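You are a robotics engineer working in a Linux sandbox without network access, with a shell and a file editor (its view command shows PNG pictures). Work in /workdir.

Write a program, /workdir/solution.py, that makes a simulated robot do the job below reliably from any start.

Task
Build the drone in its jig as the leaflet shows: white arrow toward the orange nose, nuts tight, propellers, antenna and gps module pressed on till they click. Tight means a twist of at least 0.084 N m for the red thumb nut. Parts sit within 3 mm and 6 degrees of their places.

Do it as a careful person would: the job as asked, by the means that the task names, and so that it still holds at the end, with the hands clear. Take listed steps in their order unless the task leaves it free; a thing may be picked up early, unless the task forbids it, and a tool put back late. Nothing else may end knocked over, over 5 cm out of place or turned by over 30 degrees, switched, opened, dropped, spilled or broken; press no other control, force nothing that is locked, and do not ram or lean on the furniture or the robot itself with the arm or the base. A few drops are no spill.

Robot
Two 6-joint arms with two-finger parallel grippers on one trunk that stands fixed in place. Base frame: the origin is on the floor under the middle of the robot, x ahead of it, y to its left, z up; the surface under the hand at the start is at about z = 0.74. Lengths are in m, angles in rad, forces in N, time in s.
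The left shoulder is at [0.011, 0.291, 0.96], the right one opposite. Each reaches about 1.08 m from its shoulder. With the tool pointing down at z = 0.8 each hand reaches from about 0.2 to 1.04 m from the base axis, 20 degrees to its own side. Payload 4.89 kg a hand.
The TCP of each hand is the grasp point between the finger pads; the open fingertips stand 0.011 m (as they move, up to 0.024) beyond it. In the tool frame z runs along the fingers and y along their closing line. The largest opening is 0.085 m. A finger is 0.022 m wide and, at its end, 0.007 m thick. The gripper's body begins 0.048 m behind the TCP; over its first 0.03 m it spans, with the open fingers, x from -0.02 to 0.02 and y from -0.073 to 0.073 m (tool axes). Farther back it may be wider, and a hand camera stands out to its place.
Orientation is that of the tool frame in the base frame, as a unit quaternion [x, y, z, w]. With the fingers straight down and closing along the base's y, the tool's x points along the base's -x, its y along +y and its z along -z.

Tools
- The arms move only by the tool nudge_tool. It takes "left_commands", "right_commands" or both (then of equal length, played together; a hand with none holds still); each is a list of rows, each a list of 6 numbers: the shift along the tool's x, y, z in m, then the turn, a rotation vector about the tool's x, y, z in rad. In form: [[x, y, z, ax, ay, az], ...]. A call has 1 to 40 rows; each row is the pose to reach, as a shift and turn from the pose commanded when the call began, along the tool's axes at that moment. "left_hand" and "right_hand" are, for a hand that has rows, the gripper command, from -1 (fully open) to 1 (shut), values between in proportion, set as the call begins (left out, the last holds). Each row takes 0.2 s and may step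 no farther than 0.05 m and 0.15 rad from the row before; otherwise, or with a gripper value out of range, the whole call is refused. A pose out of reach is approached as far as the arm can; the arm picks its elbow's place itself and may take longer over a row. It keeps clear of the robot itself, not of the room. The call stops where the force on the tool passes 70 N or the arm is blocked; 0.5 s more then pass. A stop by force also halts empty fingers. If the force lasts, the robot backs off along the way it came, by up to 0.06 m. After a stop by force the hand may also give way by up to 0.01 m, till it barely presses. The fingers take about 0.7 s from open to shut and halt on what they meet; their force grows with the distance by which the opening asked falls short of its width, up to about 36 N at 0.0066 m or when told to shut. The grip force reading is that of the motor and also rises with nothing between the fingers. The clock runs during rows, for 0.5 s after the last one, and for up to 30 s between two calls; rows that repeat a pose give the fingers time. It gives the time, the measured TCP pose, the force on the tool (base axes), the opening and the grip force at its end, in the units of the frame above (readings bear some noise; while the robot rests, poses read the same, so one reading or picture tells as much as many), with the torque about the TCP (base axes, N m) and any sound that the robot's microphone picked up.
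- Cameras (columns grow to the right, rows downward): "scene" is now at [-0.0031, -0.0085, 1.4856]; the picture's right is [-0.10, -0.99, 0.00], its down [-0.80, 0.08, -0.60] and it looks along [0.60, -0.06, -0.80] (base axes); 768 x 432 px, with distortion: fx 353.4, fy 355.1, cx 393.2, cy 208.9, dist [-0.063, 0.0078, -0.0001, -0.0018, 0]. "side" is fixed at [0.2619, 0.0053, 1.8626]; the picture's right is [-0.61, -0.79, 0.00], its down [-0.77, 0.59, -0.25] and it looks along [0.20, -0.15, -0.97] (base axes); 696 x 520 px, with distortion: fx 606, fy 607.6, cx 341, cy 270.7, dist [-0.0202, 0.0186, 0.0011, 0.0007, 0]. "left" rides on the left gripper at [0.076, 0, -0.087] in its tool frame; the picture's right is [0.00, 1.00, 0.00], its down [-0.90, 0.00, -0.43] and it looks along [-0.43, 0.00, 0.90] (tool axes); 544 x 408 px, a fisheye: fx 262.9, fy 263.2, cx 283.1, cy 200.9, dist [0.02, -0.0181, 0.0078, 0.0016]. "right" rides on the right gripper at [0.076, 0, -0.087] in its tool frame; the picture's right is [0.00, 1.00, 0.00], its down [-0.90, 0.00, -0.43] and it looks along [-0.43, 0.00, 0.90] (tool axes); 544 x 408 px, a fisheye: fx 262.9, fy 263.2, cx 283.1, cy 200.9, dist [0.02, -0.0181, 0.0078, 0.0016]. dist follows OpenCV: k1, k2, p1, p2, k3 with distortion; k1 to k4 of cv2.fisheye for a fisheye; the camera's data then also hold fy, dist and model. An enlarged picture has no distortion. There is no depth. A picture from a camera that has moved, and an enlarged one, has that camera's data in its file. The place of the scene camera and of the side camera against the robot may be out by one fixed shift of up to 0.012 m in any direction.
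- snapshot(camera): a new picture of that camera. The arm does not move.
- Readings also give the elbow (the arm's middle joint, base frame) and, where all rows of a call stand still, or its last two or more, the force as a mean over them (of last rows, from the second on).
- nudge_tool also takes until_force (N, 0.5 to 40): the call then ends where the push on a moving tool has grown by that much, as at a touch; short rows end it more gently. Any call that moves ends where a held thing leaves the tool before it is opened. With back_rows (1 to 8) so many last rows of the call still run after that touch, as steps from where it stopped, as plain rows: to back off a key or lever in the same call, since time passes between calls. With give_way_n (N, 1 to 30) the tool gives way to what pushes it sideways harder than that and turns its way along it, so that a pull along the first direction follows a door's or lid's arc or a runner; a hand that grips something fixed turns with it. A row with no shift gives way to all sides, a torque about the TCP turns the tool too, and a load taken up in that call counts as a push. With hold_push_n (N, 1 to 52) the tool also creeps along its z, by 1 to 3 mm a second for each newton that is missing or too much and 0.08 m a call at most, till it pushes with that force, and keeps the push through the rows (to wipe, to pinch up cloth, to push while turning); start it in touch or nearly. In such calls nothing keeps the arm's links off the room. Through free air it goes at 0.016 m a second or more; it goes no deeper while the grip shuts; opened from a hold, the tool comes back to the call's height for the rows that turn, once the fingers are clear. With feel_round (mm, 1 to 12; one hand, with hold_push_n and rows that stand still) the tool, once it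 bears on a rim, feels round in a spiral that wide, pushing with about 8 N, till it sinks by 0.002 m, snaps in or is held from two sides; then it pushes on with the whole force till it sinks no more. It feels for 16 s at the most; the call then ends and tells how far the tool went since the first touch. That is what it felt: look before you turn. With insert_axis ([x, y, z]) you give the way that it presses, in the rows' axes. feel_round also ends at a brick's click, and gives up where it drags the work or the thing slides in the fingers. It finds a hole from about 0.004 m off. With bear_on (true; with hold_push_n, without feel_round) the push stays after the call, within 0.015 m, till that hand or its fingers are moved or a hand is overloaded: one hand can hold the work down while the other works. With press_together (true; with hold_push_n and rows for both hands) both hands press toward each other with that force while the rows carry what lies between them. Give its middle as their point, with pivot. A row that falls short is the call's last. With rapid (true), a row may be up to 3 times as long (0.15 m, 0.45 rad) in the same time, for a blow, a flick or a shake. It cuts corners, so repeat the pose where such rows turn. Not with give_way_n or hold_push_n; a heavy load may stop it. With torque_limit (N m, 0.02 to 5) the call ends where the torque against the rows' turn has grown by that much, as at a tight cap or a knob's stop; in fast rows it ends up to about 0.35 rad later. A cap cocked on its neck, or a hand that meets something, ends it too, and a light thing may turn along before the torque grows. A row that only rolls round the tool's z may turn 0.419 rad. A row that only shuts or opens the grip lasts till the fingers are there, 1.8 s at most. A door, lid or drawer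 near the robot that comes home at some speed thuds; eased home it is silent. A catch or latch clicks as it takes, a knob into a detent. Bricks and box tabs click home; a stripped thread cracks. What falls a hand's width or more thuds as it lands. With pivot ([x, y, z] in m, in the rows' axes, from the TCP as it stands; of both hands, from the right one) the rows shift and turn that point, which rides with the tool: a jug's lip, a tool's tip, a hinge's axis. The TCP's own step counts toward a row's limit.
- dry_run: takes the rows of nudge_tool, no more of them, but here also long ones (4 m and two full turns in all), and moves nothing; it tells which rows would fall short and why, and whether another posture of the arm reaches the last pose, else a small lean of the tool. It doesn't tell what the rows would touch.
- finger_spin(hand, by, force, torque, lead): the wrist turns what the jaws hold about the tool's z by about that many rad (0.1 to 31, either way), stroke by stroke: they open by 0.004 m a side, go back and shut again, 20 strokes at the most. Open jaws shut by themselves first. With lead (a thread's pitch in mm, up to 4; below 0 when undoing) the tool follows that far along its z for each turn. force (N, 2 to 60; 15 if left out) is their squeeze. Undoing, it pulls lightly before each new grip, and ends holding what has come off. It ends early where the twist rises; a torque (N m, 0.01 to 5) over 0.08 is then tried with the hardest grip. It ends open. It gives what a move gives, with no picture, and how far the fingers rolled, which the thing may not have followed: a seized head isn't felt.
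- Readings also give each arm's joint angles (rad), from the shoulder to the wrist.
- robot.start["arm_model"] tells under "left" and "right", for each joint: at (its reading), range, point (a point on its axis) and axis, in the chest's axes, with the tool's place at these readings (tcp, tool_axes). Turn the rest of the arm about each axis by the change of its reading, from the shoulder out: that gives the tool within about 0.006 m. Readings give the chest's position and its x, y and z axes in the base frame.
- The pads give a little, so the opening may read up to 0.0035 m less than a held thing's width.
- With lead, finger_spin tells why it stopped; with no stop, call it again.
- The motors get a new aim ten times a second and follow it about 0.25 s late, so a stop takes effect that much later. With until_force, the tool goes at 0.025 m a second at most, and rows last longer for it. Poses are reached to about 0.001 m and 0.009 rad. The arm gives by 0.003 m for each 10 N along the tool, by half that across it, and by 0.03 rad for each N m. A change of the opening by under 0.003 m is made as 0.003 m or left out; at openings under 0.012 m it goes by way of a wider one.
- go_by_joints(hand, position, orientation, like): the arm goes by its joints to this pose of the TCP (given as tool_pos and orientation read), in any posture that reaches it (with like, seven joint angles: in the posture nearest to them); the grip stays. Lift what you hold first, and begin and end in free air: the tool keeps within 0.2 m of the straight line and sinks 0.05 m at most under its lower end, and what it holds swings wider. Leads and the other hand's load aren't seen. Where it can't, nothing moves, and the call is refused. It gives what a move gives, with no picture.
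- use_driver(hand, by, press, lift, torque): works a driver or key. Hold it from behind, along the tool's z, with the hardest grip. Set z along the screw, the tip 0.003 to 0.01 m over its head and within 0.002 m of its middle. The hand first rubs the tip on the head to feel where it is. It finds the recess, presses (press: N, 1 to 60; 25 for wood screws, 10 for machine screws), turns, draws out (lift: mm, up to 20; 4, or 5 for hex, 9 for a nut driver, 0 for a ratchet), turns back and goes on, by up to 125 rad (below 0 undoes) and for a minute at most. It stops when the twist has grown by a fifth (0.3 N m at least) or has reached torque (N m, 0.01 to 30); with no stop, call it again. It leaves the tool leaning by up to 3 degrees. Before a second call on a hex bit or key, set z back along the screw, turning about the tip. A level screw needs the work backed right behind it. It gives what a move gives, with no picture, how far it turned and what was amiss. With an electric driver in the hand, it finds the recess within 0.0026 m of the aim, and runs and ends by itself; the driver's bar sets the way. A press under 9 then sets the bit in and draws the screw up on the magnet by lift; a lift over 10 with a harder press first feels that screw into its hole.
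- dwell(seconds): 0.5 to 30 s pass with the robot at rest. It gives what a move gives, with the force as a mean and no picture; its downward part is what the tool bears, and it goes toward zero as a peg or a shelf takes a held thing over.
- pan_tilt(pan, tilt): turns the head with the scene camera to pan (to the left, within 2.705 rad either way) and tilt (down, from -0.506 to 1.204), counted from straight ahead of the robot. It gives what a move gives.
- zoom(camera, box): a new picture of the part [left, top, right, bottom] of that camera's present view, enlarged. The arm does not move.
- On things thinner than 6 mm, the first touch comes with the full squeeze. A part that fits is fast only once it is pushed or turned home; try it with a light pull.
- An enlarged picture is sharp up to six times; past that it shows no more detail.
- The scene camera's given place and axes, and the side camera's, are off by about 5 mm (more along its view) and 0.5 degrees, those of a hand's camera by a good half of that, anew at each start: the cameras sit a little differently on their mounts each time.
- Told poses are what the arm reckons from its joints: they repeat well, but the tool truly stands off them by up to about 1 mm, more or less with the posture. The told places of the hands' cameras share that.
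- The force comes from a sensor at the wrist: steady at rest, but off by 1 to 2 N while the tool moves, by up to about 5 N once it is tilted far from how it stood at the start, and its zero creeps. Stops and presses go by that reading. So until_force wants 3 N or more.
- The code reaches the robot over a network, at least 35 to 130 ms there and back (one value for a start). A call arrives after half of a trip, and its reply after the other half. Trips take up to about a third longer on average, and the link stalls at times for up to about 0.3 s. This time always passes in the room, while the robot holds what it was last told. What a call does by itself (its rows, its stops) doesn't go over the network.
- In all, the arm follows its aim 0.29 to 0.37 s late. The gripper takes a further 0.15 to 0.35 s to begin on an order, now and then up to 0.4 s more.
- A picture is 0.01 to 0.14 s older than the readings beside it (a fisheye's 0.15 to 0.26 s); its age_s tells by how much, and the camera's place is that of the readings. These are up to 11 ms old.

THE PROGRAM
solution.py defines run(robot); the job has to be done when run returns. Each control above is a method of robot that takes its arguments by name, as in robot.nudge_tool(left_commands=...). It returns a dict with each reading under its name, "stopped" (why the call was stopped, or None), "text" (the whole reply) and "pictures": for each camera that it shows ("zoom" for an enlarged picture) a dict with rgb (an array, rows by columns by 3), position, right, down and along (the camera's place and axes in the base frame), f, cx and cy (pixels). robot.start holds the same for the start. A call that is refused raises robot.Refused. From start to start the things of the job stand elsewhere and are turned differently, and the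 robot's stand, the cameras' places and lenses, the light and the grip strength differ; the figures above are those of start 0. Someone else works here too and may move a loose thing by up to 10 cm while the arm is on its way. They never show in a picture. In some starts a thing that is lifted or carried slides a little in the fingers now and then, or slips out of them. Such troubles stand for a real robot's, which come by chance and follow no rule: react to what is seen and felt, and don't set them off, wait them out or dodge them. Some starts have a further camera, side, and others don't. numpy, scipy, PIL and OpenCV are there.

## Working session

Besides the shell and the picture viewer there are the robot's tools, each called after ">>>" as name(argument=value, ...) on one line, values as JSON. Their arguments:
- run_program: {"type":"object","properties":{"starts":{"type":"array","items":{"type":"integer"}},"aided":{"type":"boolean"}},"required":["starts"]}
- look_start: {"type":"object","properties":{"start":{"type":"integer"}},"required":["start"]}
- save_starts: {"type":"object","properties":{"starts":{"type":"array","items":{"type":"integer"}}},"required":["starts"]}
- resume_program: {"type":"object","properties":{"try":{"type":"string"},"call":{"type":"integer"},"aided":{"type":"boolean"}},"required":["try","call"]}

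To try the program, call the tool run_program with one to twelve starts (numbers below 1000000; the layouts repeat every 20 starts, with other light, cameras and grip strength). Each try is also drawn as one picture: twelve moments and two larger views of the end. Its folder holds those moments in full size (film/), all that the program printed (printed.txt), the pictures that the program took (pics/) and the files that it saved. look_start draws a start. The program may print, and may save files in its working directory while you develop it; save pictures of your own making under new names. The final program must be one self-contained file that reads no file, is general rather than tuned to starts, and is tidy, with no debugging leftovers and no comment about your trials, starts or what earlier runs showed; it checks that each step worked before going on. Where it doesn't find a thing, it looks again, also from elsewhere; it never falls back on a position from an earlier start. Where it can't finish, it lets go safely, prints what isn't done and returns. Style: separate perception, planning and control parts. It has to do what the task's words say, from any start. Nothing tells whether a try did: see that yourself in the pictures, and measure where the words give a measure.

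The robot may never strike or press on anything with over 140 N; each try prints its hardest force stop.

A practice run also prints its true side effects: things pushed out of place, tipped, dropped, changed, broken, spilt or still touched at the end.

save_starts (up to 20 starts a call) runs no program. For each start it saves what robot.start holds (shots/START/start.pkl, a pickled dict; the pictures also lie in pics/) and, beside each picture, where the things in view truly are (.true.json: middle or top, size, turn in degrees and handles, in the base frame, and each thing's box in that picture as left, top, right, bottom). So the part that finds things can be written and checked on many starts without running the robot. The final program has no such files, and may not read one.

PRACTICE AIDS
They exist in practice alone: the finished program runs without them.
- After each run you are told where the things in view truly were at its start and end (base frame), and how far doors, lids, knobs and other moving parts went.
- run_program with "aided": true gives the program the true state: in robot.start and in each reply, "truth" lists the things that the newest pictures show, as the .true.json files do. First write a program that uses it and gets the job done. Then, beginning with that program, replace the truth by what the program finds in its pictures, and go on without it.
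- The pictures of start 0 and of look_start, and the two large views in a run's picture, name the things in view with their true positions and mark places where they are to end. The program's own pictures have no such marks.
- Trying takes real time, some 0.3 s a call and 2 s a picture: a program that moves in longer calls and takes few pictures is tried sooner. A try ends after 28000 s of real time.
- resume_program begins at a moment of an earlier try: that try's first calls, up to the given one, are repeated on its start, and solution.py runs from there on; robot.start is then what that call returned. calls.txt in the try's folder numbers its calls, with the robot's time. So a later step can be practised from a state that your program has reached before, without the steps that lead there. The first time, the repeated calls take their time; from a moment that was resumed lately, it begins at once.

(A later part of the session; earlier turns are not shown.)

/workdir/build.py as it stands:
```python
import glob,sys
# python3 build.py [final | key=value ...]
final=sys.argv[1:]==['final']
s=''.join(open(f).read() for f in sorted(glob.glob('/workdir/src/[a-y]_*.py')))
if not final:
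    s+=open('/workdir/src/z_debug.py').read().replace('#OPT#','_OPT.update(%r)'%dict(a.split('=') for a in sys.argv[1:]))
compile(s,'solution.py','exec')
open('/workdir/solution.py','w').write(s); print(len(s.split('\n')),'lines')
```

```bash
cd /workdir; cat src/f_job.py
```

```text
# ======================================================================================
# The job
# ======================================================================================

SURE, CLEAR = 0.5, 0.65         # share of a part's edges that pictures must confirm, and that one alone must
SURVEY_BOXES = ([100, 15, 315, 250], [251, 15, 466, 250])
TIGHT = 0.14            # N m, safely above what the task asks for
THREAD_PITCH = 0.7
CLICK_PUSHES = (28, 36)
PATIENCE = 14           # mishaps in a row before the job is given up


class Job:
    def __init__(self, robot):
        self.rig = Rig(robot)
        self.hands = self.rig.hands
        self.bench = Bench(rectangle(400, 750, -450, 450))
        self.base = Place(FRAME, None, np.eye(4), 0)
        self.steps = leaflet(self.base)
        self.in_work = None     # the part last carried, about where the hand has left it

    @property
    def jig(self):
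        return self.base.item.pose

    def nearest_hand(self, where):
        return min(self.hands, key=lambda hand: apart(hand.arm.shoulder, where))

    # Getting to know the bench.

    def look_out(self, hand, back, outward=0.0, opening=None):
        """Take a hand high over its half of the mat."""
        x, y = self.bench.mat.mean(axis=0)
        below = np.array([x - back, y + hand.side * (250 + outward), MAT_Z])
        hand.hover(self.bench, tool_down(below + (0, 0, 340 - outward / 3), np.pi) @ pitch(-0.12), below, opening)

    def park(self, hand):
        if not hand.parked:
            self.look_out(hand, 80, outward=130)
            hand.parked = True

    def make_room(self, hand):
        for other in self.hands:
            if other is not hand:
                self.park(other)

    def survey(self, back):
        """Pictures of the whole mat, two by each hand."""
        views = {}
        for hand in sorted(self.hands, key=lambda hand: hand.pose[2, 3]):
            self.make_room(hand)
            self.look_out(hand, back, opening=MAX_OPENING)
            views[hand] = [hand.zoom(box) for box in SURVEY_BOXES]
        return views

    def look_at(self, hand, item, side, margin, offset=(35, 0, 110), opening=None):
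        """A picture of an item from above."""
        middle = apply(item.pose, item.shape.middle)
        hand.hover(self.bench, viewpoint(middle, side, offset), middle, opening)
        return hand.look([item], margin)

    def calibrate(self, hand):
        """Measure the base plate from four sides, and with it how the hand's camera sits."""
        self.make_room(hand)
        views, frame, middle = [], self.base.item, apply(self.jig, (0, 0, 25))
        for side, tilt, offset in ((-1.6, 0, (40, 40, 90)), (0, 0.4, (20, 0, 100)),
                                   (0, -0.35, (0, 0, 100)), (1.6, 0, (40, -40, 90))):
            hand.hover(self.bench, tool_down(middle, np.pi + side) @ pitch(-tilt) @ shift(*-np.array(offset)), middle)
            views.append(hand.look([frame], 18))
        fit = calibrate(views, self.jig)
        if fit.support < 0.5:
            raise Mishap("the base plate isn't seen clearly")
        hand.mount = fit.mount
        if not frame.mounted:
            frame.pose, frame.mounted = shift(*fit.pose[:2, 3], MAT_Z) @ spin(heading(fit.pose)), True
        hand.bias = hand.bias + (self.jig - fit.pose)[:3, 3]

    def begin(self, setbacks):
        """Find the mat, the jig and the parts."""
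        self.bench = Bench(find_mat([hand.lens for hand in self.hands], self.bench.mat))
        self.bench.clutter[:] = False
        seen = self.survey(look_back(setbacks))
        views = sum(seen.values(), [])
        self.bench = Bench(find_mat(views, self.bench.mat))
        self.bench.items = find_items(views, FRAME, 1, 0, [], self.bench.doubt)
        self.bench.note_clutter(views)
        if not self.bench.items:
            raise Mishap("the jig isn't seen")
        self.base.item = self.bench.items[0]
        for hand in list(seen)[::-1]:
            self.calibrate(hand)
            for view in seen[hand]:
                view.mount = hand.mount
        self.bench.take_stock(views)

    # Taking a part.

    def plan(self, shape, items, places):
        """The best way to bring one of the items to one of the places, or aside."""
        plan = choose(self.bench, self.hands, items, places)
        if items and not plan:
            self.inspect(self.nearest_hand(items[0].pose), items[0], np.pi)
            plan = choose(self.bench, self.hands, items, places)
        if not plan:
            self.bench.misses += items
            raise Mishap(f"no {shape.name} is {'within reach' if items else 'seen'}")
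        return plan

    def inspect(self, hand, item, side):
        """Look closely at a loose item, if need be from two places, and note how it lies and what is around it."""
        self.make_room(hand)
        views = [self.look_at(hand, item, side, 45)]
        fit = locate(views, item.shape, item.pose, 10, self.bench.covers(item, item.pose))
        if fit.support < CLEAR or tilt(fit.pose) > 0.35 or item.shape in self.bench.fallen:
            views.append(self.look_at(hand, item, side, 45, offset=(0, -45 * hand.side, 110)))
            fit = search(views, self.bench, item, 10)
        if fit.support < SURE:
            self.bench.misses.append(item)
            raise Mishap(f"the {item.shape.name} isn't where it was seen")
        item.pose = fit.pose
        self.bench.note_clutter(views)
        return views

    def take(self, plan):
        """Grip the item where it lies; returns the plan as it stands after a close look."""
        item, shape, looking = plan.item, plan.item.shape, plan.hand
        if hemmed_in(self.bench, item):
            self.rake(item)
        views = self.inspect(looking, item, looking.facing(plan.grasp))
        plan = self.plan(shape, [item], [plan.place] if plan.place else [])
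        hand, width, headroom = plan.hand, plan.grip.width, plan.headroom
        self.make_room(hand)
        self.bench.failed_grips.append(plan.tips)
        hand.travel(self.bench, raised(plan.grasp, headroom), width + 2 * FINGER_GAP)
        fit = locate([*views, hand.look([item], 10)], shape, item.pose, 8, self.bench.covers(item, item.pose))
        if fit.support < SURE or differ(shape, fit.pose, item.pose) > 0.3:
            raise Mishap(f"the {shape.name} has moved")
        item.pose = fit.pose
        hand.follow([raised(plan.grasp, headroom - 10)])
        hand.advance((plan.grasp - hand.pose)[:3, 3], 6, pace=5)
        if (hand.pose - plan.grasp)[2, 3] > max(2.5, plan.grip.lift - plan.lift + 1):
            raise Mishap(f"the fingers met something on their way to the {shape.name}")
        hand.set_fingers(0)
        if abs(hand.opening - width + 0.5) > 3:
            hand.set_fingers(max(hand.opening, width) + 2 * FINGER_GAP)
            raise Mishap(f"the fingers missed the {shape.name}")
        hand.item, hand.held = item, plan.held
        hand.held[[0, 2], 3] = (inverse(hand.pose) @ item.pose)[[0, 2], 3]
        if on_its_way_in(item, plan.place) is None:
            self.lift(hand)
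        self.bench.failed_grips.pop()
        return plan

    def pull(self, hand, poses, limit):
        """Take the held part through these poses, unless it is caught."""
        item = hand.item
        if hand.play([where @ inverse(hand.held) for where in poses], until_force=limit)["stopped"]:
            hand.let_go(30)
            raise Mishap(f"the {item.shape.name} is caught")

    def lift(self, hand):
        self.pull(hand, way_off(self.jig, hand.item.shape, hand.pose @ hand.held), 12)

    def rake(self, item):
        """Draw an item out of a corner where the fingers don't get round it."""
        hand = self.nearest_hand(item.pose)
        self.inspect(hand, item, np.pi)
        self.bench.failed_grips, self.in_work = [], item
        if found := plan_rake(self.bench, hand, item):
            tool, way = found
            hand.travel(self.bench, shift(z=15) @ tool, 0)
            hand.advance(np.array([0, 0, -22.0]), 3, pace=1.5)
            hand.play([shift(z=-1) @ hand.pose])
            start = hand.pose
            hand.advance(way, 12)
            item.pose = shift(*(hand.pose - start)[:3, 3] / 2) @ item.pose
        raise Mishap(f"the {item.shape.name} was hemmed in")

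    def put_aside(self, hand, takers):
        """Set what the hand holds down on a free spot of the mat, within reach of the takers."""
        item = hand.item
        item.pose = hand.pose @ hand.held
        spot = free_spot(self.bench, takers, hand, self.jig)
        hand.travel(self.bench, shift(z=16) @ spot @ inverse(hand.held))
        hand.advance(np.array([0, 0, -24.0]), 3, pace=1.5)
        item.pose, item.moves, self.in_work = spot, item.moves + 1, None
        if lean(hand.pose) > 0.4 or tilt(spot) > 0.4:
            self.bench.fallen.add(item.shape)
        hand.let_go(30)

    # Mounting a part.

    def look_at_carrier(self, plan):
        """Measure the part that is to carry the held one, from where the hand doesn't hide it."""
        hand, carrier = plan.hand, plan.place.carrier.item
        above = plan.seat @ shift(z=plan.place.depth + 19) @ inverse(hand.held)
        for offset in ((-45, 0), (-20, 60), (-110, 0), (-20, -60)):
            hand.hover(self.bench, shift(*turned(offset, heading(above))) @ above, plan.seat[:3, 3])
            plan.item.pose = hand.pose @ hand.held
            view = hand.look([carrier], 8)
            fit = fit_edges([view], carrier.shape, carrier.pose, (1, 0.4, 0.02, 0.03), 2.0,
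                            self.bench.covers(carrier, carrier.pose))
            if fit.support > SURE:
                carrier.pose = fit.pose
                return view
        raise Mishap(f"the {carrier.shape.name} isn't seen in its place")

    def see_seat(self, plan, views):
        """Where the views show the seat; should the drone have shifted, the bench's map follows it."""
        carrier = plan.place.carrier.item
        fit = locate_carrier(views, carrier, self.bench.mounted, self.bench.covers(carrier, carrier.pose))
        if fit.support < 0.2:
            raise Mishap(f"the {carrier.shape.name} isn't seen in its place")
        if fit.support < 0.35:
            return plan.seat
        if carrier.shape is FRAME and apart(fit.pose, carrier.pose) > 1.2:
            self.bench.move_drone(carrier.pose, fit.pose)
        return fit.pose @ plan.place.seat @ plan.turn

    def line_up(self, plan, views):
        """Hold the part straight over its seat, as a picture of both shows it; returns the seat."""
        hand, item, carrier = plan.hand, plan.item, plan.place.carrier.item
        above = shift(z=plan.place.depth + 4)
        hand.travel(self.bench, plan.seat @ above @ inverse(hand.held))
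        for _ in range(4):
            item.pose = hand.pose @ hand.held
            wide, close = hand.look([item, carrier], 6), hand.look([item], 10)
            fit = locate_held(close, item.shape, item.pose)
            if fit.support < SURE or abs(hand.opening - plan.grip.width) > 3.5:
                raise Mishap(f"the {item.shape.name} doesn't lie well in the fingers")
            item.pose, hand.held = fit.pose, inverse(hand.pose) @ fit.pose
            seat = self.see_seat(plan, [*views, wide])
            error = untwist(inverse(seat @ above) @ item.pose)
            if (np.abs(error) > (0.5, 0.5, 1, 0.008, 0.008, 0.008)).any():
                hand.follow([seat @ above @ inverse(hand.held)])
            if np.abs(error[:3]).max() < 1.5 and np.abs(error[3:]).max() < 0.02:
                return seat
        raise Mishap(f"the {item.shape.name} can't be lined up")

    def lower(self, plan, seat, feel):
        """Lower the part onto its bolts, shaft or socket; tells whether it got as far as it should."""
        hand, place, down = plan.hand, plan.place, -seat[:3, 2]
        if hand.gap(seat) > place.depth:
            hand.advance(down * 8.5, 4, pace=1.2)
        if hand.gap(seat) > max(place.depth - 3, place.proud):
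            if not feel:
                return False
            hand.feel_round(down)
        if hand.gap(seat) > 5:
            hand.advance(down * (hand.gap(seat) - 3), 8)
        hand.advance(down * (hand.gap(seat) + 2.5), 4, pace=1.2)
        if hand.gap(seat) > place.proud and feel:
            hand.feel_round(down)
        return hand.gap(seat) < place.proud

    def bring(self, plan):
        """Carry the held part to its place and lower it; returns its seat."""
        hand = plan.hand
        views = [] if plan.place.carrier is self.base else [self.look_at_carrier(plan)]
        for attempt in range(4):
            seat = self.line_up(plan, views)
            if self.lower(plan, seat, feel=attempt > 0):
                return seat
            rises = np.linspace(0, plan.place.depth + 5 - hand.gap(seat), 8)[1:]
            self.pull(hand, [shift(*seat[:3, 2] * rise) @ hand.pose @ hand.held for rise in rises], 6)
        raise Mishap(f"the {plan.item.shape.name} doesn't go on")

    def screw_down(self, hand):
        """Run the nut down with a light grip, then tighten it."""
        hand.roll(hand.roll_room[0], hold_push_n=3)
        for _ in range(6):
            hand.roll(hand.roll_room[1], opening=21)
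            hand.roll(hand.roll_room[0], THREAD_PITCH, opening=11)
            if hand.opening < 11.7:
                raise Mishap("the thumb nut has come off its bolt")
        hand.roll(hand.roll_room[1] / 2, opening=21)
        for _ in range(5):
            turned, tight = hand.spin(12, TIGHT, THREAD_PITCH)
            if tight and turned < 0.5:
                return
        raise Mishap("the thumb nut doesn't get tight")

    def press_home(self, hand, seat):
        for push in CLICK_PUSHES:
            if "snap" in hand.advance(-seat[:3, 2] * (hand.gap(seat) + push), push, pace=1.5)["text"]:
                return
        if hand.gap(seat) > 0.5:
            raise Mishap("the part doesn't click home")

    def mount(self, plan):
        """Bring the held part to its place, fasten it and check that it sits."""
        hand, item, place = plan.hand, plan.item, plan.place
        seat, self.in_work = on_its_way_in(item, place), item
        if seat is None:
            seat = self.bring(plan)
        elif not self.lower(plan, seat, feel=True):
            raise Mishap(f"the {item.shape.name} is stuck")
        hand.item, item.pose = None, seat
        try:
            if place.fastening == "screw":
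                self.screw_down(hand)
            elif place.fastening == "click":
                self.press_home(hand, seat)
        finally:
            hand.let_go(place.depth + 15)
        fit = locate_seated(hand.look([item], 10), item.shape, seat, self.bench.covers(item, seat))
        if fit.support < SURE or not sits(item.shape, fit.pose, seat):
            raise Mishap(f"the {item.shape.name} doesn't sit in its place")
        item.pose, item.mounted, place.item, self.in_work = fit.pose, True, item, None

    def fill_one(self, places):
        """Mount one part of a step; if need be, first put it aside, or what lies where it is to go."""
        for _ in range(PATIENCE):
            items = [self.in_work] if self.in_work else max((self.bench.loose(place.shape) for place in places), key=len)
            shape = (items or places)[0].shape
            plan = self.plan(shape, items, [place for place in places if place.shape is shape])
            blockers = [item for item in in_the_way(self.bench, plan.place) if item is not plan.item] if plan.place else []
            plan = self.take(self.plan(blockers[0].shape, blockers[:1], []) if blockers else plan)
            if plan.place:
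                return self.mount(plan)
            self.put_aside(plan.hand, self.hands)
        raise Mishap(f"there is no way to mount the {shape.name}")

    # Going on after a mishap.

    def free_hands(self):
        """Put down what the hands still hold, and take them up from the work."""
        for hand in self.hands:
            if hand.item:
                self.lift(hand)
                self.put_aside(hand, [hand])
            elif hand.pose[2, 3] < MAT_Z + 150:
                hand.let_go(35)

    def find_drone(self):
        """Look whether the jig has been pushed; if so, the bench's map follows it."""
        frame, hand = self.base.item, self.nearest_hand(self.jig)
        self.make_room(hand)
        view = self.look_at(hand, frame, np.pi, 90, offset=(35, 0, 150), opening=MAX_OPENING)
        likeness, rough = match_drone(view, frame, self.bench.mounted)
        if likeness > 0.4 and (apart(rough, self.jig) > 2.5 or angle_between(rough, self.jig) > 0.04):
            self.bench.move_drone(self.jig, rough)
        fit = locate_carrier([view], frame, self.bench.mounted, self.bench.covers(frame, self.jig))
        if fit.support > 0.35 and (apart(fit.pose, self.jig) > 1.2 or angle_between(fit.pose, self.jig) > 0.012):
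            self.bench.move_drone(self.jig, fit.pose)

    def find_again(self):
        """The part last carried, if it is found near where the hand has left it."""
        item, self.in_work = self.in_work, None
        if item is None:
            return []
        self.bench.fallen.add(item.shape)
        hand, spot = self.nearest_hand(item.pose), np.r_[item.key[:2], MAT_Z + 25]
        self.make_room(hand)
        views = []
        for offset in ((35, 0, 120), (-10, -40 * hand.side, 120)):
            hand.hover(self.bench, viewpoint(spot, np.pi, offset), spot, MAX_OPENING)
            views.append(hand.look([Item(item.shape, shift(*spot - item.key) @ item.pose)], 80))
        fit = search(views, self.bench, item, 12)
        if fit.support < CLEAR:
            return []
        self.in_work = Item(item.shape, fit.pose, moves=item.moves)
        return [self.in_work]

    def recover(self, setbacks):
        self.free_hands()
        if self.base.item and self.base.item.mounted:
            self.find_drone()
            known = self.find_again()
            self.bench.take_stock(sum(self.survey(look_back(setbacks)).values(), []), known)

    def persist(self, action):
        """Carry out an action; after a mishap, see how things stand and try again."""
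        for setbacks in range(PATIENCE):
            try:
                if setbacks:
                    self.recover(setbacks)
                return action(setbacks)
            except Mishap as mishap:
                print(f"Trying again: {mishap}.")
                if isinstance(mishap, Dropped):
                    self.in_work = mishap.item
        raise Mishap("too many mishaps in a row")

    def do(self, places):
        while empty := [place for place in places if place.item is None]:
            self.persist(lambda _: self.fill_one(empty))

    def withdraw(self):
        self.free_hands()
        for hand in sorted(self.hands, key=lambda hand: hand.pose[2, 3]):
            self.park(hand)

    def run(self):
        try:
            self.persist(self.begin)
            for places in self.steps:
                self.do(places)
            print("The drone is built.")
        except Mishap as mishap:
            missing = Counter(place.shape.name for places in self.steps for place in places if place.item is None)
            print(f"Giving up: {mishap}. Not mounted: {', '.join(f'{n} {name}' for name, n in missing.items())}.")
        for _ in range(3):
            try:
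                return self.withdraw()
            except Mishap as mishap:
                print(f"The hands aren't clear yet: {mishap}.")


def run(robot):
    cv2.setNumThreads(1)
    Job(robot).run()
```

```bash
cd /workdir; python3 build.py quick=1 resume=/workdir/runs/020_start46/state/471.pkl stop="gps module"
```

```text
2325 lines
```

>>> resume_program(try="020_start46", call=471)

```text
start 46: the program ran to its end; ended at 1480 s after 480 calls; force stops 1, the hardest at 71 N; side effects: kit frame was pushed out of place; kit top is still touched; kit nut1 is still touched; picture: runs/021_start46/film.png
truly, at the start (base frame, m): motor arm middle [0.537, 0.089, 0.762], turned -17.0 degrees; motor arm middle [0.551, 0.234, 0.766], turned -59.0 degrees; motor arm middle [0.705, 0.14, 0.771], turned 98.0 degrees; motor arm middle [0.821, 0.214, 0.766], turned 143.0 degrees; silver clamp plate middle [0.81, -0.2, 0.76], turned -90.0 degrees; blue speed controller middle [0.64, -0.134, 0.754], turned 138.0 degrees; green flight controller middle [0.633, -0.255, 0.754], turned -90.0 degrees; orange camera pod middle [0.718, -0.198, 0.762], turned -90.0 degrees; teal tail mount middle [0.714, -0.3, 0.762], turned -90.0 degrees; top plate middle [0.81, -0.302, 0.762], turned -90.0 degrees; red thumb nut middle [0.567, -0.105, 0.755], turned 71.0 degrees; red thumb nut middle [0.638, 0.073, 0.755], turned 131.0 degrees; red thumb nut middle [0.579, -0.041, 0.755], turned 130.0 degrees; red thumb nut middle [0.583, -0.239, 0.755], turned -161.0 degrees; white gps module middle [0.659, -0.306, 0.757], turned -90.0 degrees; push-in antenna middle [0.57, -0.392, 0.784], turned -90.0 degrees
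truly, at the end (base frame, m): motor arm middle [0.635, -0.112, 0.771], turned 78.0 degrees; motor arm middle [0.684, -0.193, 0.771], turned -14.0 degrees; motor arm middle [0.605, -0.241, 0.771], turned -102.0 degrees; motor arm middle [0.557, -0.159, 0.771], turned 163.0 degrees; silver clamp plate middle [0.62, -0.177, 0.769], turned -59.0 degrees; blue speed controller middle [0.623, -0.175, 0.775], turned -59.0 degrees; green flight controller middle [0.619, -0.177, 0.784], turned -59.0 degrees; orange camera pod middle [0.579, -0.201, 0.782], turned -59.0 degrees; teal tail mount middle [0.657, -0.155, 0.782], turned -59.0 degrees; top plate middle [0.62, -0.177, 0.799], turned -149.0 degrees; red thumb nut middle [0.576, -0.166, 0.806], turned -97.0 degrees; red thumb nut middle [0.57, 0.059, 0.755], turned 143.0 degrees; red thumb nut middle [0.608, -0.22, 0.806], turned 159.0 degrees; red thumb nut middle [0.663, -0.188, 0.807], turned -94.0 degrees; white gps module middle [0.659, -0.306, 0.757], turned -89.0 degrees; push-in antenna middle [0.57, -0.392, 0.784], turned -90.0 degrees
Giving up: too many mishaps in a row. Not mounted: 2 thumb nut, 1 gps 
The hands aren't clear yet: the right hand fell short.
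The hands aren't clear yet: the right hand fell short.
The hands aren't clear yet: the right hand fell short.
```

```bash
cd /workdir; head -60 runs/021_start46/log.txt | cut -c1-260; cat runs/021_start46/calls.txt | sed -n '465,482p' | cut -c1-200
```

```text
[471] === thumb nut left at (637.7,9.3,754.1 y24.8 l85.8) cost 84.0 cpu 2 real 875
[472] t739 r follow<hover r5  -> (613.6,-402.3,1050.7 y-179.6 l6.7) F[-0.5, 0.2, 0.4] w85.3 
[473] t742 l follow<hover r9  -> (611.8,35.3,890.9 y34.7 l0.7) F[0.7, 0.5, -0.1] w85.3 
[474] t743 l follow<hover r3  -> (610.0,0.1,871.3 y19.0 l0.3) F[0.0, 0.2, 0.4] w85.3 
[475]    fit best_fit<locate thumb nut v[475] (635.9,9.6,755.4 y-160.1 l93.1) s0.72 d(-1.42 1.03 -1.50 | 2.0 7.3 -0.0)
[475]    fit best_fit<locate thumb nut v[475] (635.9,9.4,755.5 y-159.3 l93.8) s0.86 d(-1.36 0.23 0.47 | 0.7 8.0 0.0)
[476] t745 l follow<hover r3  -> (656.3,-30.9,865.8 y18.5 l0.3) F[0.8, 0.3, -0.1] w85.3 
[477]    fit best_fit<locate thumb nut v[475, 477] (643.3,11.6,751.1 y-15.0 l0.0) s0.61 d(0.47 0.85 -3.44 | 0.0 -0.0 0.0)
[477]    fit best_fit<locate thumb nut v[475, 477] (640.5,11.6,750.7 y-14.9 l16.2) s0.55 d(2.46 0.05 -3.46 | -2.6 -6.5 -0.1)
[477]    fit best_fit<locate thumb nut v[475, 477] (640.5,11.7,750.6 y-14.9 l16.0) s0.54 d(2.44 0.21 -3.94 | -2.4 -6.7 -0.0)
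[477]    fit best_fit<locate thumb nut v[475, 477] (647.7,12.4,754.5 y-164.7 l76.4) s0.54 d(3.39 0.56 -1.58 | 2.6 8.9 -0.1)
[477]    fit best_fit<locate thumb nut v[475, 477] (647.6,12.3,754.2 y-164.8 l76.4) s0.60 d(3.21 0.62 -1.55 | 2.8 8.9 -0.2)
[477]    fit best_fit<locate thumb nut v[475, 477] (636.6,9.3,757.3 y-142.9 l97.1) s0.75 d(5.02 0.94 1.78 | 7.0 -12.4 -0.2)
[477]    fit best_fit<locate thumb nut v[475, 477] (636.8,9.2,757.4 y-140.8 l96.0) s0.76 d(5.13 1.02 1.93 | 6.7 -13.5 -0.2)
[477]    fit best_fit<locate thumb nut v[475, 477] (640.8,5.5,754.7 y68.7 l81.5) s0.50 d(3.31 -1.11 0.73 | -8.8 -11.4 -1.0)
[477]    fit best_fit<locate thumb nut v[475, 477] (639.2,5.8,756.1 y60.8 l89.6) s0.44 d(1.43 0.06 0.33 | 4.1 -3.3 0.1)
[477]    fit best_fit<locate thumb nut v[475, 477] (643.3,11.5,751.1 y0.0 l0.1) s0.53 d(0.87 0.82 -5.30 | 0.1 -0.0 0.0)
[477]    fit best_fit<locate thumb nut v[475, 477] (641.7,10.9,750.4 y-0.2 l9.1) s0.52 d(-0.44 -0.05 -3.86 | -3.1 8.6 0.0)
[477]    fit best_fit<locate thumb nut v[475, 477] (641.9,10.9,751.0 y-0.2 l9.3) s0.60 d(-0.55 0.27 -5.44 | -2.8 8.9 0.0)
[477]    fit best_fit<locate thumb nut v[475, 477] (637.2,15.9,757.9 y129.8 l102.4) s0.45 d(5.09 -0.08 1.04 | -9.2 -9.8 0.4)
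[477]    fit best_fit<locate thumb nut v[475, 477] (637.4,15.5,758.7 y131.1 l103.1) s0.44 d(4.55 -0.21 1.00 | -12.0 -8.9 -0.0)
[477]    fit best_fit<locate thumb nut v[475, 477] (643.9,11.5,762.7 y-15.0 l165.2) s0.58 d(1.00 -0.69 5.98 | -2.7 8.0 0.2)
[477]    fit best_fit<locate thumb nut v[475, 477] (643.8,11.5,762.4 y-15.0 l165.1) s0.55 d(0.96 -0.73 5.54 | -2.8 7.9 0.2)
[477]    fit best_fit<locate thumb nut v[475, 477] (636.5,9.6,756.2 y-164.8 l91.6) s0.74 d(-2.25 0.82 -0.90 | 1.9 5.8 0.0)
[477]    fit best_fit<locate thumb nut v[475, 477] (637.0,9.4,757.8 y-157.5 l94.9) s0.77 d(5.90 0.90 0.32 | 1.2 9.1 -0.1)
[478] t748 l follow<travel r6 {'left_hand': 0.548} -> (641.0,23.2,803.9 y17.2 l27.7) F[1.8, 0.1, 0.9] w18.7 
[479]    fit best_fit<locate thumb nut v[475, 477, 479] (635.9,9.5,756.5 y-157.5 l96.6) s0.76 d(1.38 0.54 -0.86 | -0.3 1.8 -0.0)
[479]    fit best_fit<locate thumb nut v[475, 477, 479] (636.3,9.8,756.4 y-164.1 l93.2) s0.73 d(6.17 0.31 0.95 | 1.3 -1.6 0.4)
[480] t750 l follow<take r3  -> (640.4,21.6,796.7 y17.2 l28.9) F[-1.7, 0.9, 10.7] w18.7 
[481] t750 l advance<take r4 {'until_force': 6} -> (640.3,21.5,796.8 y17.2 l29.0) F[0.0, -0.2, 2.5] w18.7 STOP row 2 (left hand): touch
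[481] MISHAP the fingers met something on their way to the thumb nut
[481] PRINT Trying again: the fingers met something on their way to the thumb nut.
[482] t752 l set_fingers<let_go r1 {'left_hand': 0.372} -> (639.3,22.9,796.9 y17.1 l29.0) F[-2.8, 0.6, 3.7] w26.5 
[483] t753 l follow<let_go r3  -> (636.9,30.2,830.4 y17.2 l29.0) F[1.1, -0.3, -0.5] w26.9 
[484] t756 l follow<hover r11  -> (615.9,325.7,1032.4 y163.9 l8.8) F[0.1, 0.2, -0.5] w26.9 
[485] t758 l follow<hover r3  -> (614.3,358.5,1046.6 y-179.9 l6.8) F[0.3, -0.6, -0.3] w26.9 
[486] t760 r follow<hover r8 {'right_hand': -1.0} -> (726.8,-19.6,936.8 y-179.9 l0.1) F[-0.6, 0.1, 0.5] w85.3 
[487]    fit locate_carrier<find_drone base plate v[487] (696.2,-20.6,749.8 y179.8 l0.5) s0.68 d(-1.08 0.36 -0.24 | -0.4 -0.2 -0.0)
[488] t763 r follow<hover r10  -> (613.3,-402.3,1046.3 y179.8 l6.9) F[-0.8, 0.1, 0.5] w85.3 
[489] t766 l follow<hover r8 {'left_hand': -1.0} -> (678.9,12.3,900.5 y-179.8 l0.2) F[0.0, 0.1, -0.2] w85.3 
[491] t767 l follow<hover r3 {'left_hand': -1.0} -> (633.3,53.0,896.7 y179.9 l0.3) F[0.7, -0.4, -1.0] w85.3 
[492]    fit best_fit<locate thumb nut v[490, 492] (642.6,12.0,750.8 y-90.0 l0.5) s0.42 d(-0.71 -0.62 2.16 | 0.5 -0.1 0.0)
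[492]    fit best_fit<locate thumb nut v[490, 492] (644.0,12.2,748.5 y-91.4 l13.2) s0.54 d(2.48 1.02 0.08 | 12.3 -17.2 0.5)
[492]    fit best_fit<locate thumb nut v[490, 492] (644.1,12.1,748.1 y-91.7 l13.0) s0.52 d(2.43 0.90 -0.21 | 12.2 -17.3 0.2)
[492]    fit best_fit<locate thumb nut v[490, 492] (642.8,12.2,750.6 y135.0 l0.4) s0.44 d(-0.15 -0.05 2.02 | -0.3 0.3 0.0)
[492]    fit best_fit<locate thumb nut v[490, 492] (644.3,10.6,750.2 y135.4 l23.1) s0.54 d(1.89 -0.01 1.44 | -6.0 -11.6 -0.3)
[492]    fit best_fit<locate thumb nut v[490, 492] (644.1,10.7,750.6 y135.4 l23.2) s0.52 d(1.44 0.11 1.87 | -5.9 -11.5 -0.2)
[492]    fit best_fit<locate thumb nut v[490, 492] (642.6,12.0,750.7 y0.0 l0.4) s0.43 d(-0.58 0.30 2.02 | -0.1 -0.4 0.0)
[492]    fit best_fit<locate thumb nut v[490, 492] (644.3,11.1,748.8 y0.2 l14.6) s0.54 d(1.40 -0.84 -1.08 | -2.2 -14.5 -0.1)
[492]    fit best_fit<locate thumb nut v[490, 492] (644.3,11.1,748.8 y0.2 l14.7) s0.55 d(1.10 -0.62 0.05 | -2.8 -14.4 -0.2)
[492]    fit best_fit<locate thumb nut v[490, 492] (637.8,9.1,754.3 y31.6 l83.8) s0.70 d(0.47 0.68 -0.07 | 5.8 -3.3 0.3)
[492]    fit best_fit<locate thumb nut v[490, 492] (637.8,9.2,754.4 y30.6 l83.1) s0.72 d(0.20 0.51 0.05 | 6.2 -4.0 0.3)
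[492]    fit best_fit<locate thumb nut v[490, 492] (647.1,6.5,748.6 y133.2 l56.9) s0.53 d(4.48 0.94 -2.37 | 6.5 -10.7 -0.4)
[492]    fit best_fit<locate thumb nut v[490, 492] (646.9,7.0,751.0 y133.6 l59.5) s0.47 d(3.03 0.44 -1.66 | 3.3 -8.0 -0.5)
[492]    fit best_fit<locate thumb nut v[490, 492] (640.7,12.7,760.5 y135.1 l155.2) s0.44 d(-0.58 -1.09 1.15 | -3.1 9.3 0.2)
[492]    fit best_fit<locate thumb nut v[490, 492] (640.8,12.6,760.2 y135.1 l155.3) s0.43 d(-0.80 -1.11 1.50 | -3.0 9.4 0.2)
[492]    fit best_fit<locate thumb nut v[490, 492] (641.2,11.2,761.5 y-105.5 l166.9) s0.47 d(0.09 1.66 0.93 | 11.0 3.9 0.1)
[492]    fit best_fit<locate thumb nut v[490, 492] (641.5,10.9,761.7 y-105.5 l168.5) s0.47 d(-0.23 1.72 -0.46 | 9.4 4.3 0.2)
[492]    fit best_fit<locate thumb nut v[490, 492] (637.9,9.4,754.7 y23.6 l81.5) s0.74 d(1.61 -0.91 2.06 | -1.4 -15.1 -0.0)
[492]    fit best_fit<locate thumb nut v[490, 492] (637.9,9.4,754.4 y24.4 l82.0) s0.75 d(2.08 -0.32 1.24 | -0.7 -14.6 0.2)
465 733.1 s nudge_tool
466 733.2 s zoom
467 733.2 s zoom
468 735.0 s nudge_tool
469 737.2 s nudge_tool
470 737.3 s zoom
471 737.3 s zoom
472 739.4 s nudge_tool
473 741.9 s nudge_tool
474 743.3 s nudge_tool
475 743.4 s zoom
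476 744.9 s nudge_tool
477 744.9 s zoom
478 748.0 s nudge_tool
479 748.0 s zoom
480 749.5 s nudge_tool
481 750.5 s nudge_tool
482 751.9 s nudge_tool
```

View /workdir/runs/021_start46/film.png

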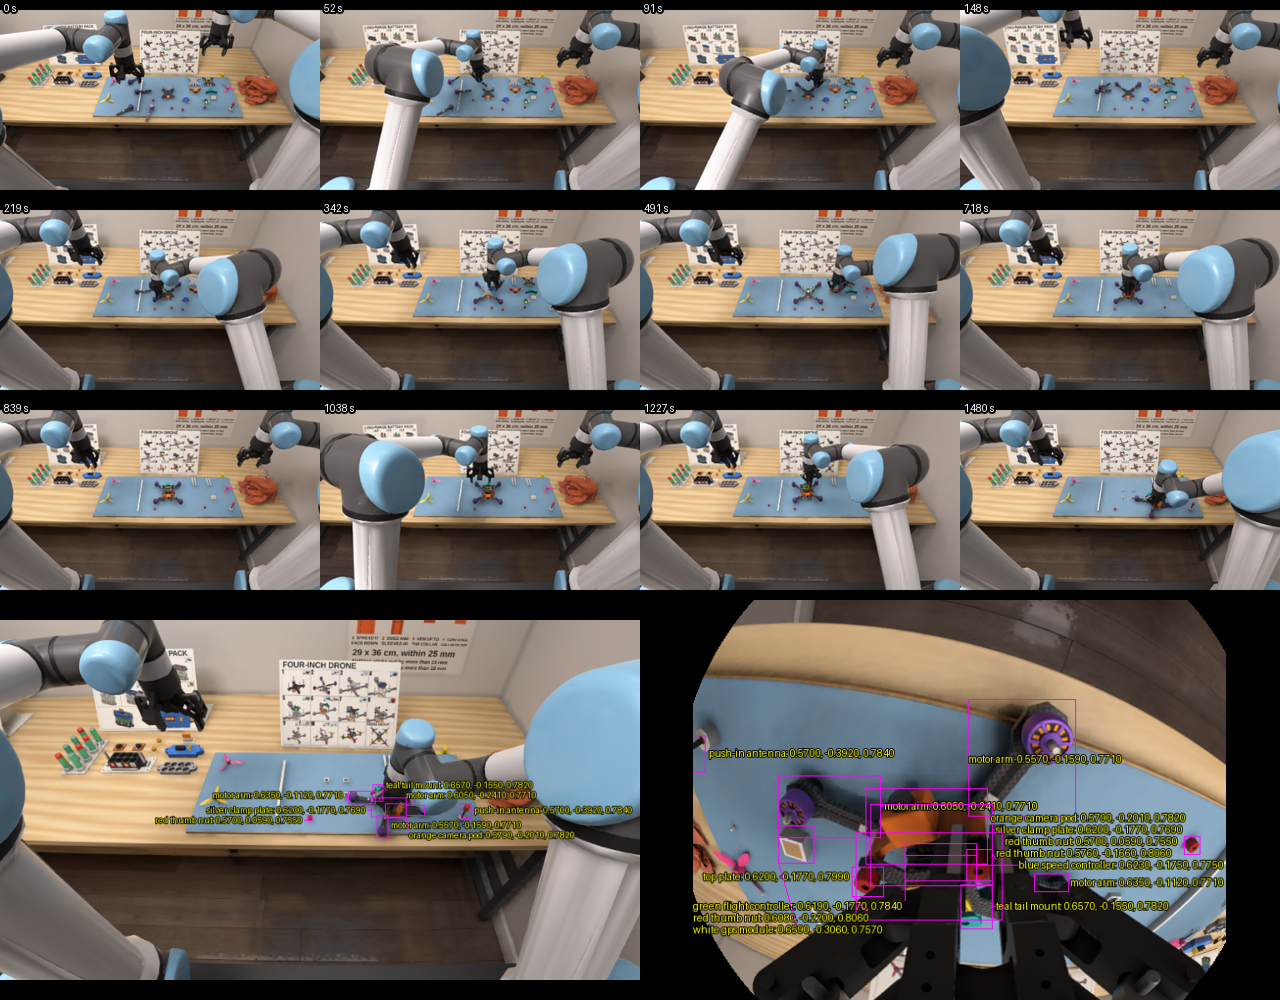

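```bash
cd /workdir; grep -n -E "===|MISHAP|plan |rake" runs/021_start46/log.txt | cut -c1-220 | head -90
```

```text
1:[471] === thumb nut left at (637.7,9.3,754.1 y24.8 l85.8) cost 84.0 cpu 2 real 875
31:[481] MISHAP the fingers met something on their way to the thumb nut
64:[499] === thumb nut left at (637.9,9.4,754.4 y24.4 l82.0) cost 82.3 cpu 6 real 962
95:[510] MISHAP the fingers met something on their way to the thumb nut
127:[527] === thumb nut left at (637.6,9.5,755.5 y13.6 l82.3) cost 80.6 cpu 9 real 1039
157:[537] MISHAP the fingers met something on their way to the thumb nut
191:[555] === thumb nut left at (637.8,9.3,755.5 y14.0 l82.1) cost 82.6 cpu 15 real 1134
218:[562] t866 l advance<rake r15 {'until_force': 3} -> (634.4,11.6,786.1 y149.9 l0.3) F[0.3, 0.4, -0.1] w0.0 STOP row 14 (left hand): touch
219:[563] t868 l rake<take r1  -> (634.3,11.6,786.0 y149.9 l0.3) F[0.6, 0.5, 1.7] w0.0 
220:[564] t871 l advance<rake r16 {'until_force': 12} -> (595.7,34.5,785.0 y149.9 l0.3) F[0.6, 0.1, -0.3] w0.0 
221:[564] MISHAP the thumb nut was hemmed in
259:[581] === thumb nut left at (633.5,17.7,754.6 y24.5 l82.9) cost 52.4 cpu 19 real 1216
288:[590] MISHAP the fingers met something on their way to the thumb nut
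322:[607] === thumb nut left at (633.3,17.5,755.3 y-12.9 l85.2) cost 66.2 cpu 23 real 1294
351:[616] MISHAP the fingers met something on their way to the thumb nut
384:[633] === thumb nut left at (633.1,17.9,755.1 y45.0 l85.5) cost 70.6 cpu 28 real 1361
413:[641] MISHAP the left hand fell short
446:[658] === thumb nut left at (633.5,17.4,754.7 y112.2 l85.1) cost 73.5 cpu 35 real 1438
472:[665] t1019 l advance<rake r15 {'until_force': 3} -> (629.6,19.0,785.9 y150.1 l0.3) F[0.5, -0.3, 0.5] w0.0 STOP row 15 (left hand): touch
473:[666] t1020 l rake<take r1  -> (629.6,19.0,785.8 y150.1 l0.3) F[0.6, -0.5, 2.1] w0.0 
474:[667] t1024 l advance<rake r16 {'until_force': 12} -> (586.8,30.5,784.8 y150.1 l0.3) F[1.7, -0.4, -0.5] w0.0 
475:[667] MISHAP the thumb nut was hemmed in
514:[684] === thumb nut left at (626.4,23.8,754.3 y66.2 l87.6) cost 59.0 cpu 39 real 1508
544:[694] MISHAP the fingers met something on their way to the thumb nut
577:[711] === thumb nut left at (625.8,24.3,756.0 y78.2 l88.3) cost 66.6 cpu 43 real 1588
607:[721] MISHAP the fingers met something on their way to the thumb nut
641:[738] === thumb nut left at (626.2,23.6,755.2 y63.9 l89.2) cost 45.0 cpu 47 real 1677
673:[749]    plan left ASIDE at [1.2, -0.3, -0.9] side -15 lean 72 lift 3.0 cost 41.4 item (625.6,24.4,756.6 y-111.9 l91.4)
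679:[754] === thumb nut right at (584.8,-239.5,750.0 y0.0 l0.0) cost 1.3 cpu 49 real 1720
706:[765]    plan right mount at [0.0, 0.0, 2.5] side 0 lean 0 lift 0.0 cost 0.8 item (582.9,-239.5,750.6 y180.0 l0.2)
748:[796] MISHAP the thumb nut doesn't sit in its place
773:[811] === thumb nut left at (732.5,-29.1,801.2 y-145.0 l0.8) cost 2.2 cpu 55 real 2073
802:[821]    plan left mount at [0.0, 0.0, 2.5] side -75 lean 0 lift 0.0 cost 1.5 item (732.2,-27.7,801.1 y-145.1 l1.5)
817:[833] === thumb nut left at (596.7,216.4,750.0 y0.0 l0.0) cost 1.7 cpu 57 real 2127
842:[843]    plan left mount at [0.0, 0.0, 2.5] side 180 lean 0 lift 0.0 cost 0.7 item (595.0,216.6,750.2 y0.0 l0.3)
895:[882] MISHAP the thumb nut doesn't sit in its place
923:[899] === thumb nut right at (662.9,15.7,808.6 y-0.0 l1.4) cost 1.9 cpu 62 real 2580
954:[909]    plan right mount at [0.0, 0.0, 2.5] side -165 lean 0 lift 0.0 cost 1.0 item (662.3,14.9,809.0 y-0.0 l4.5)
982:[921] MISHAP the base plate isn't seen in its place
986:[923] MISHAP the right hand fell short
990:[925] MISHAP the right hand fell short
994:[927] MISHAP the right hand fell short
998:[929] MISHAP the right hand fell short
1002:[931] MISHAP the right hand fell short
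1006:[933] MISHAP the right hand fell short
1010:[935] MISHAP the right hand fell short
1014:[937] MISHAP the right hand fell short
1018:[939] MISHAP the right hand fell short
1022:[941] MISHAP the right hand was stopped: stopped in row 5 (right hand): the force on the tool passed its limit at 71 N (the readings are from after the stop); the commanded pose is now the measured one
1026:[943] MISHAP the right hand fell short
1030:[945] MISHAP the right hand fell short
1032:[945] MISHAP too many mishaps in a row
1036:[947] MISHAP the right hand fell short
1040:[949] MISHAP the right hand fell short
1044:[951] MISHAP the right hand fell short
```

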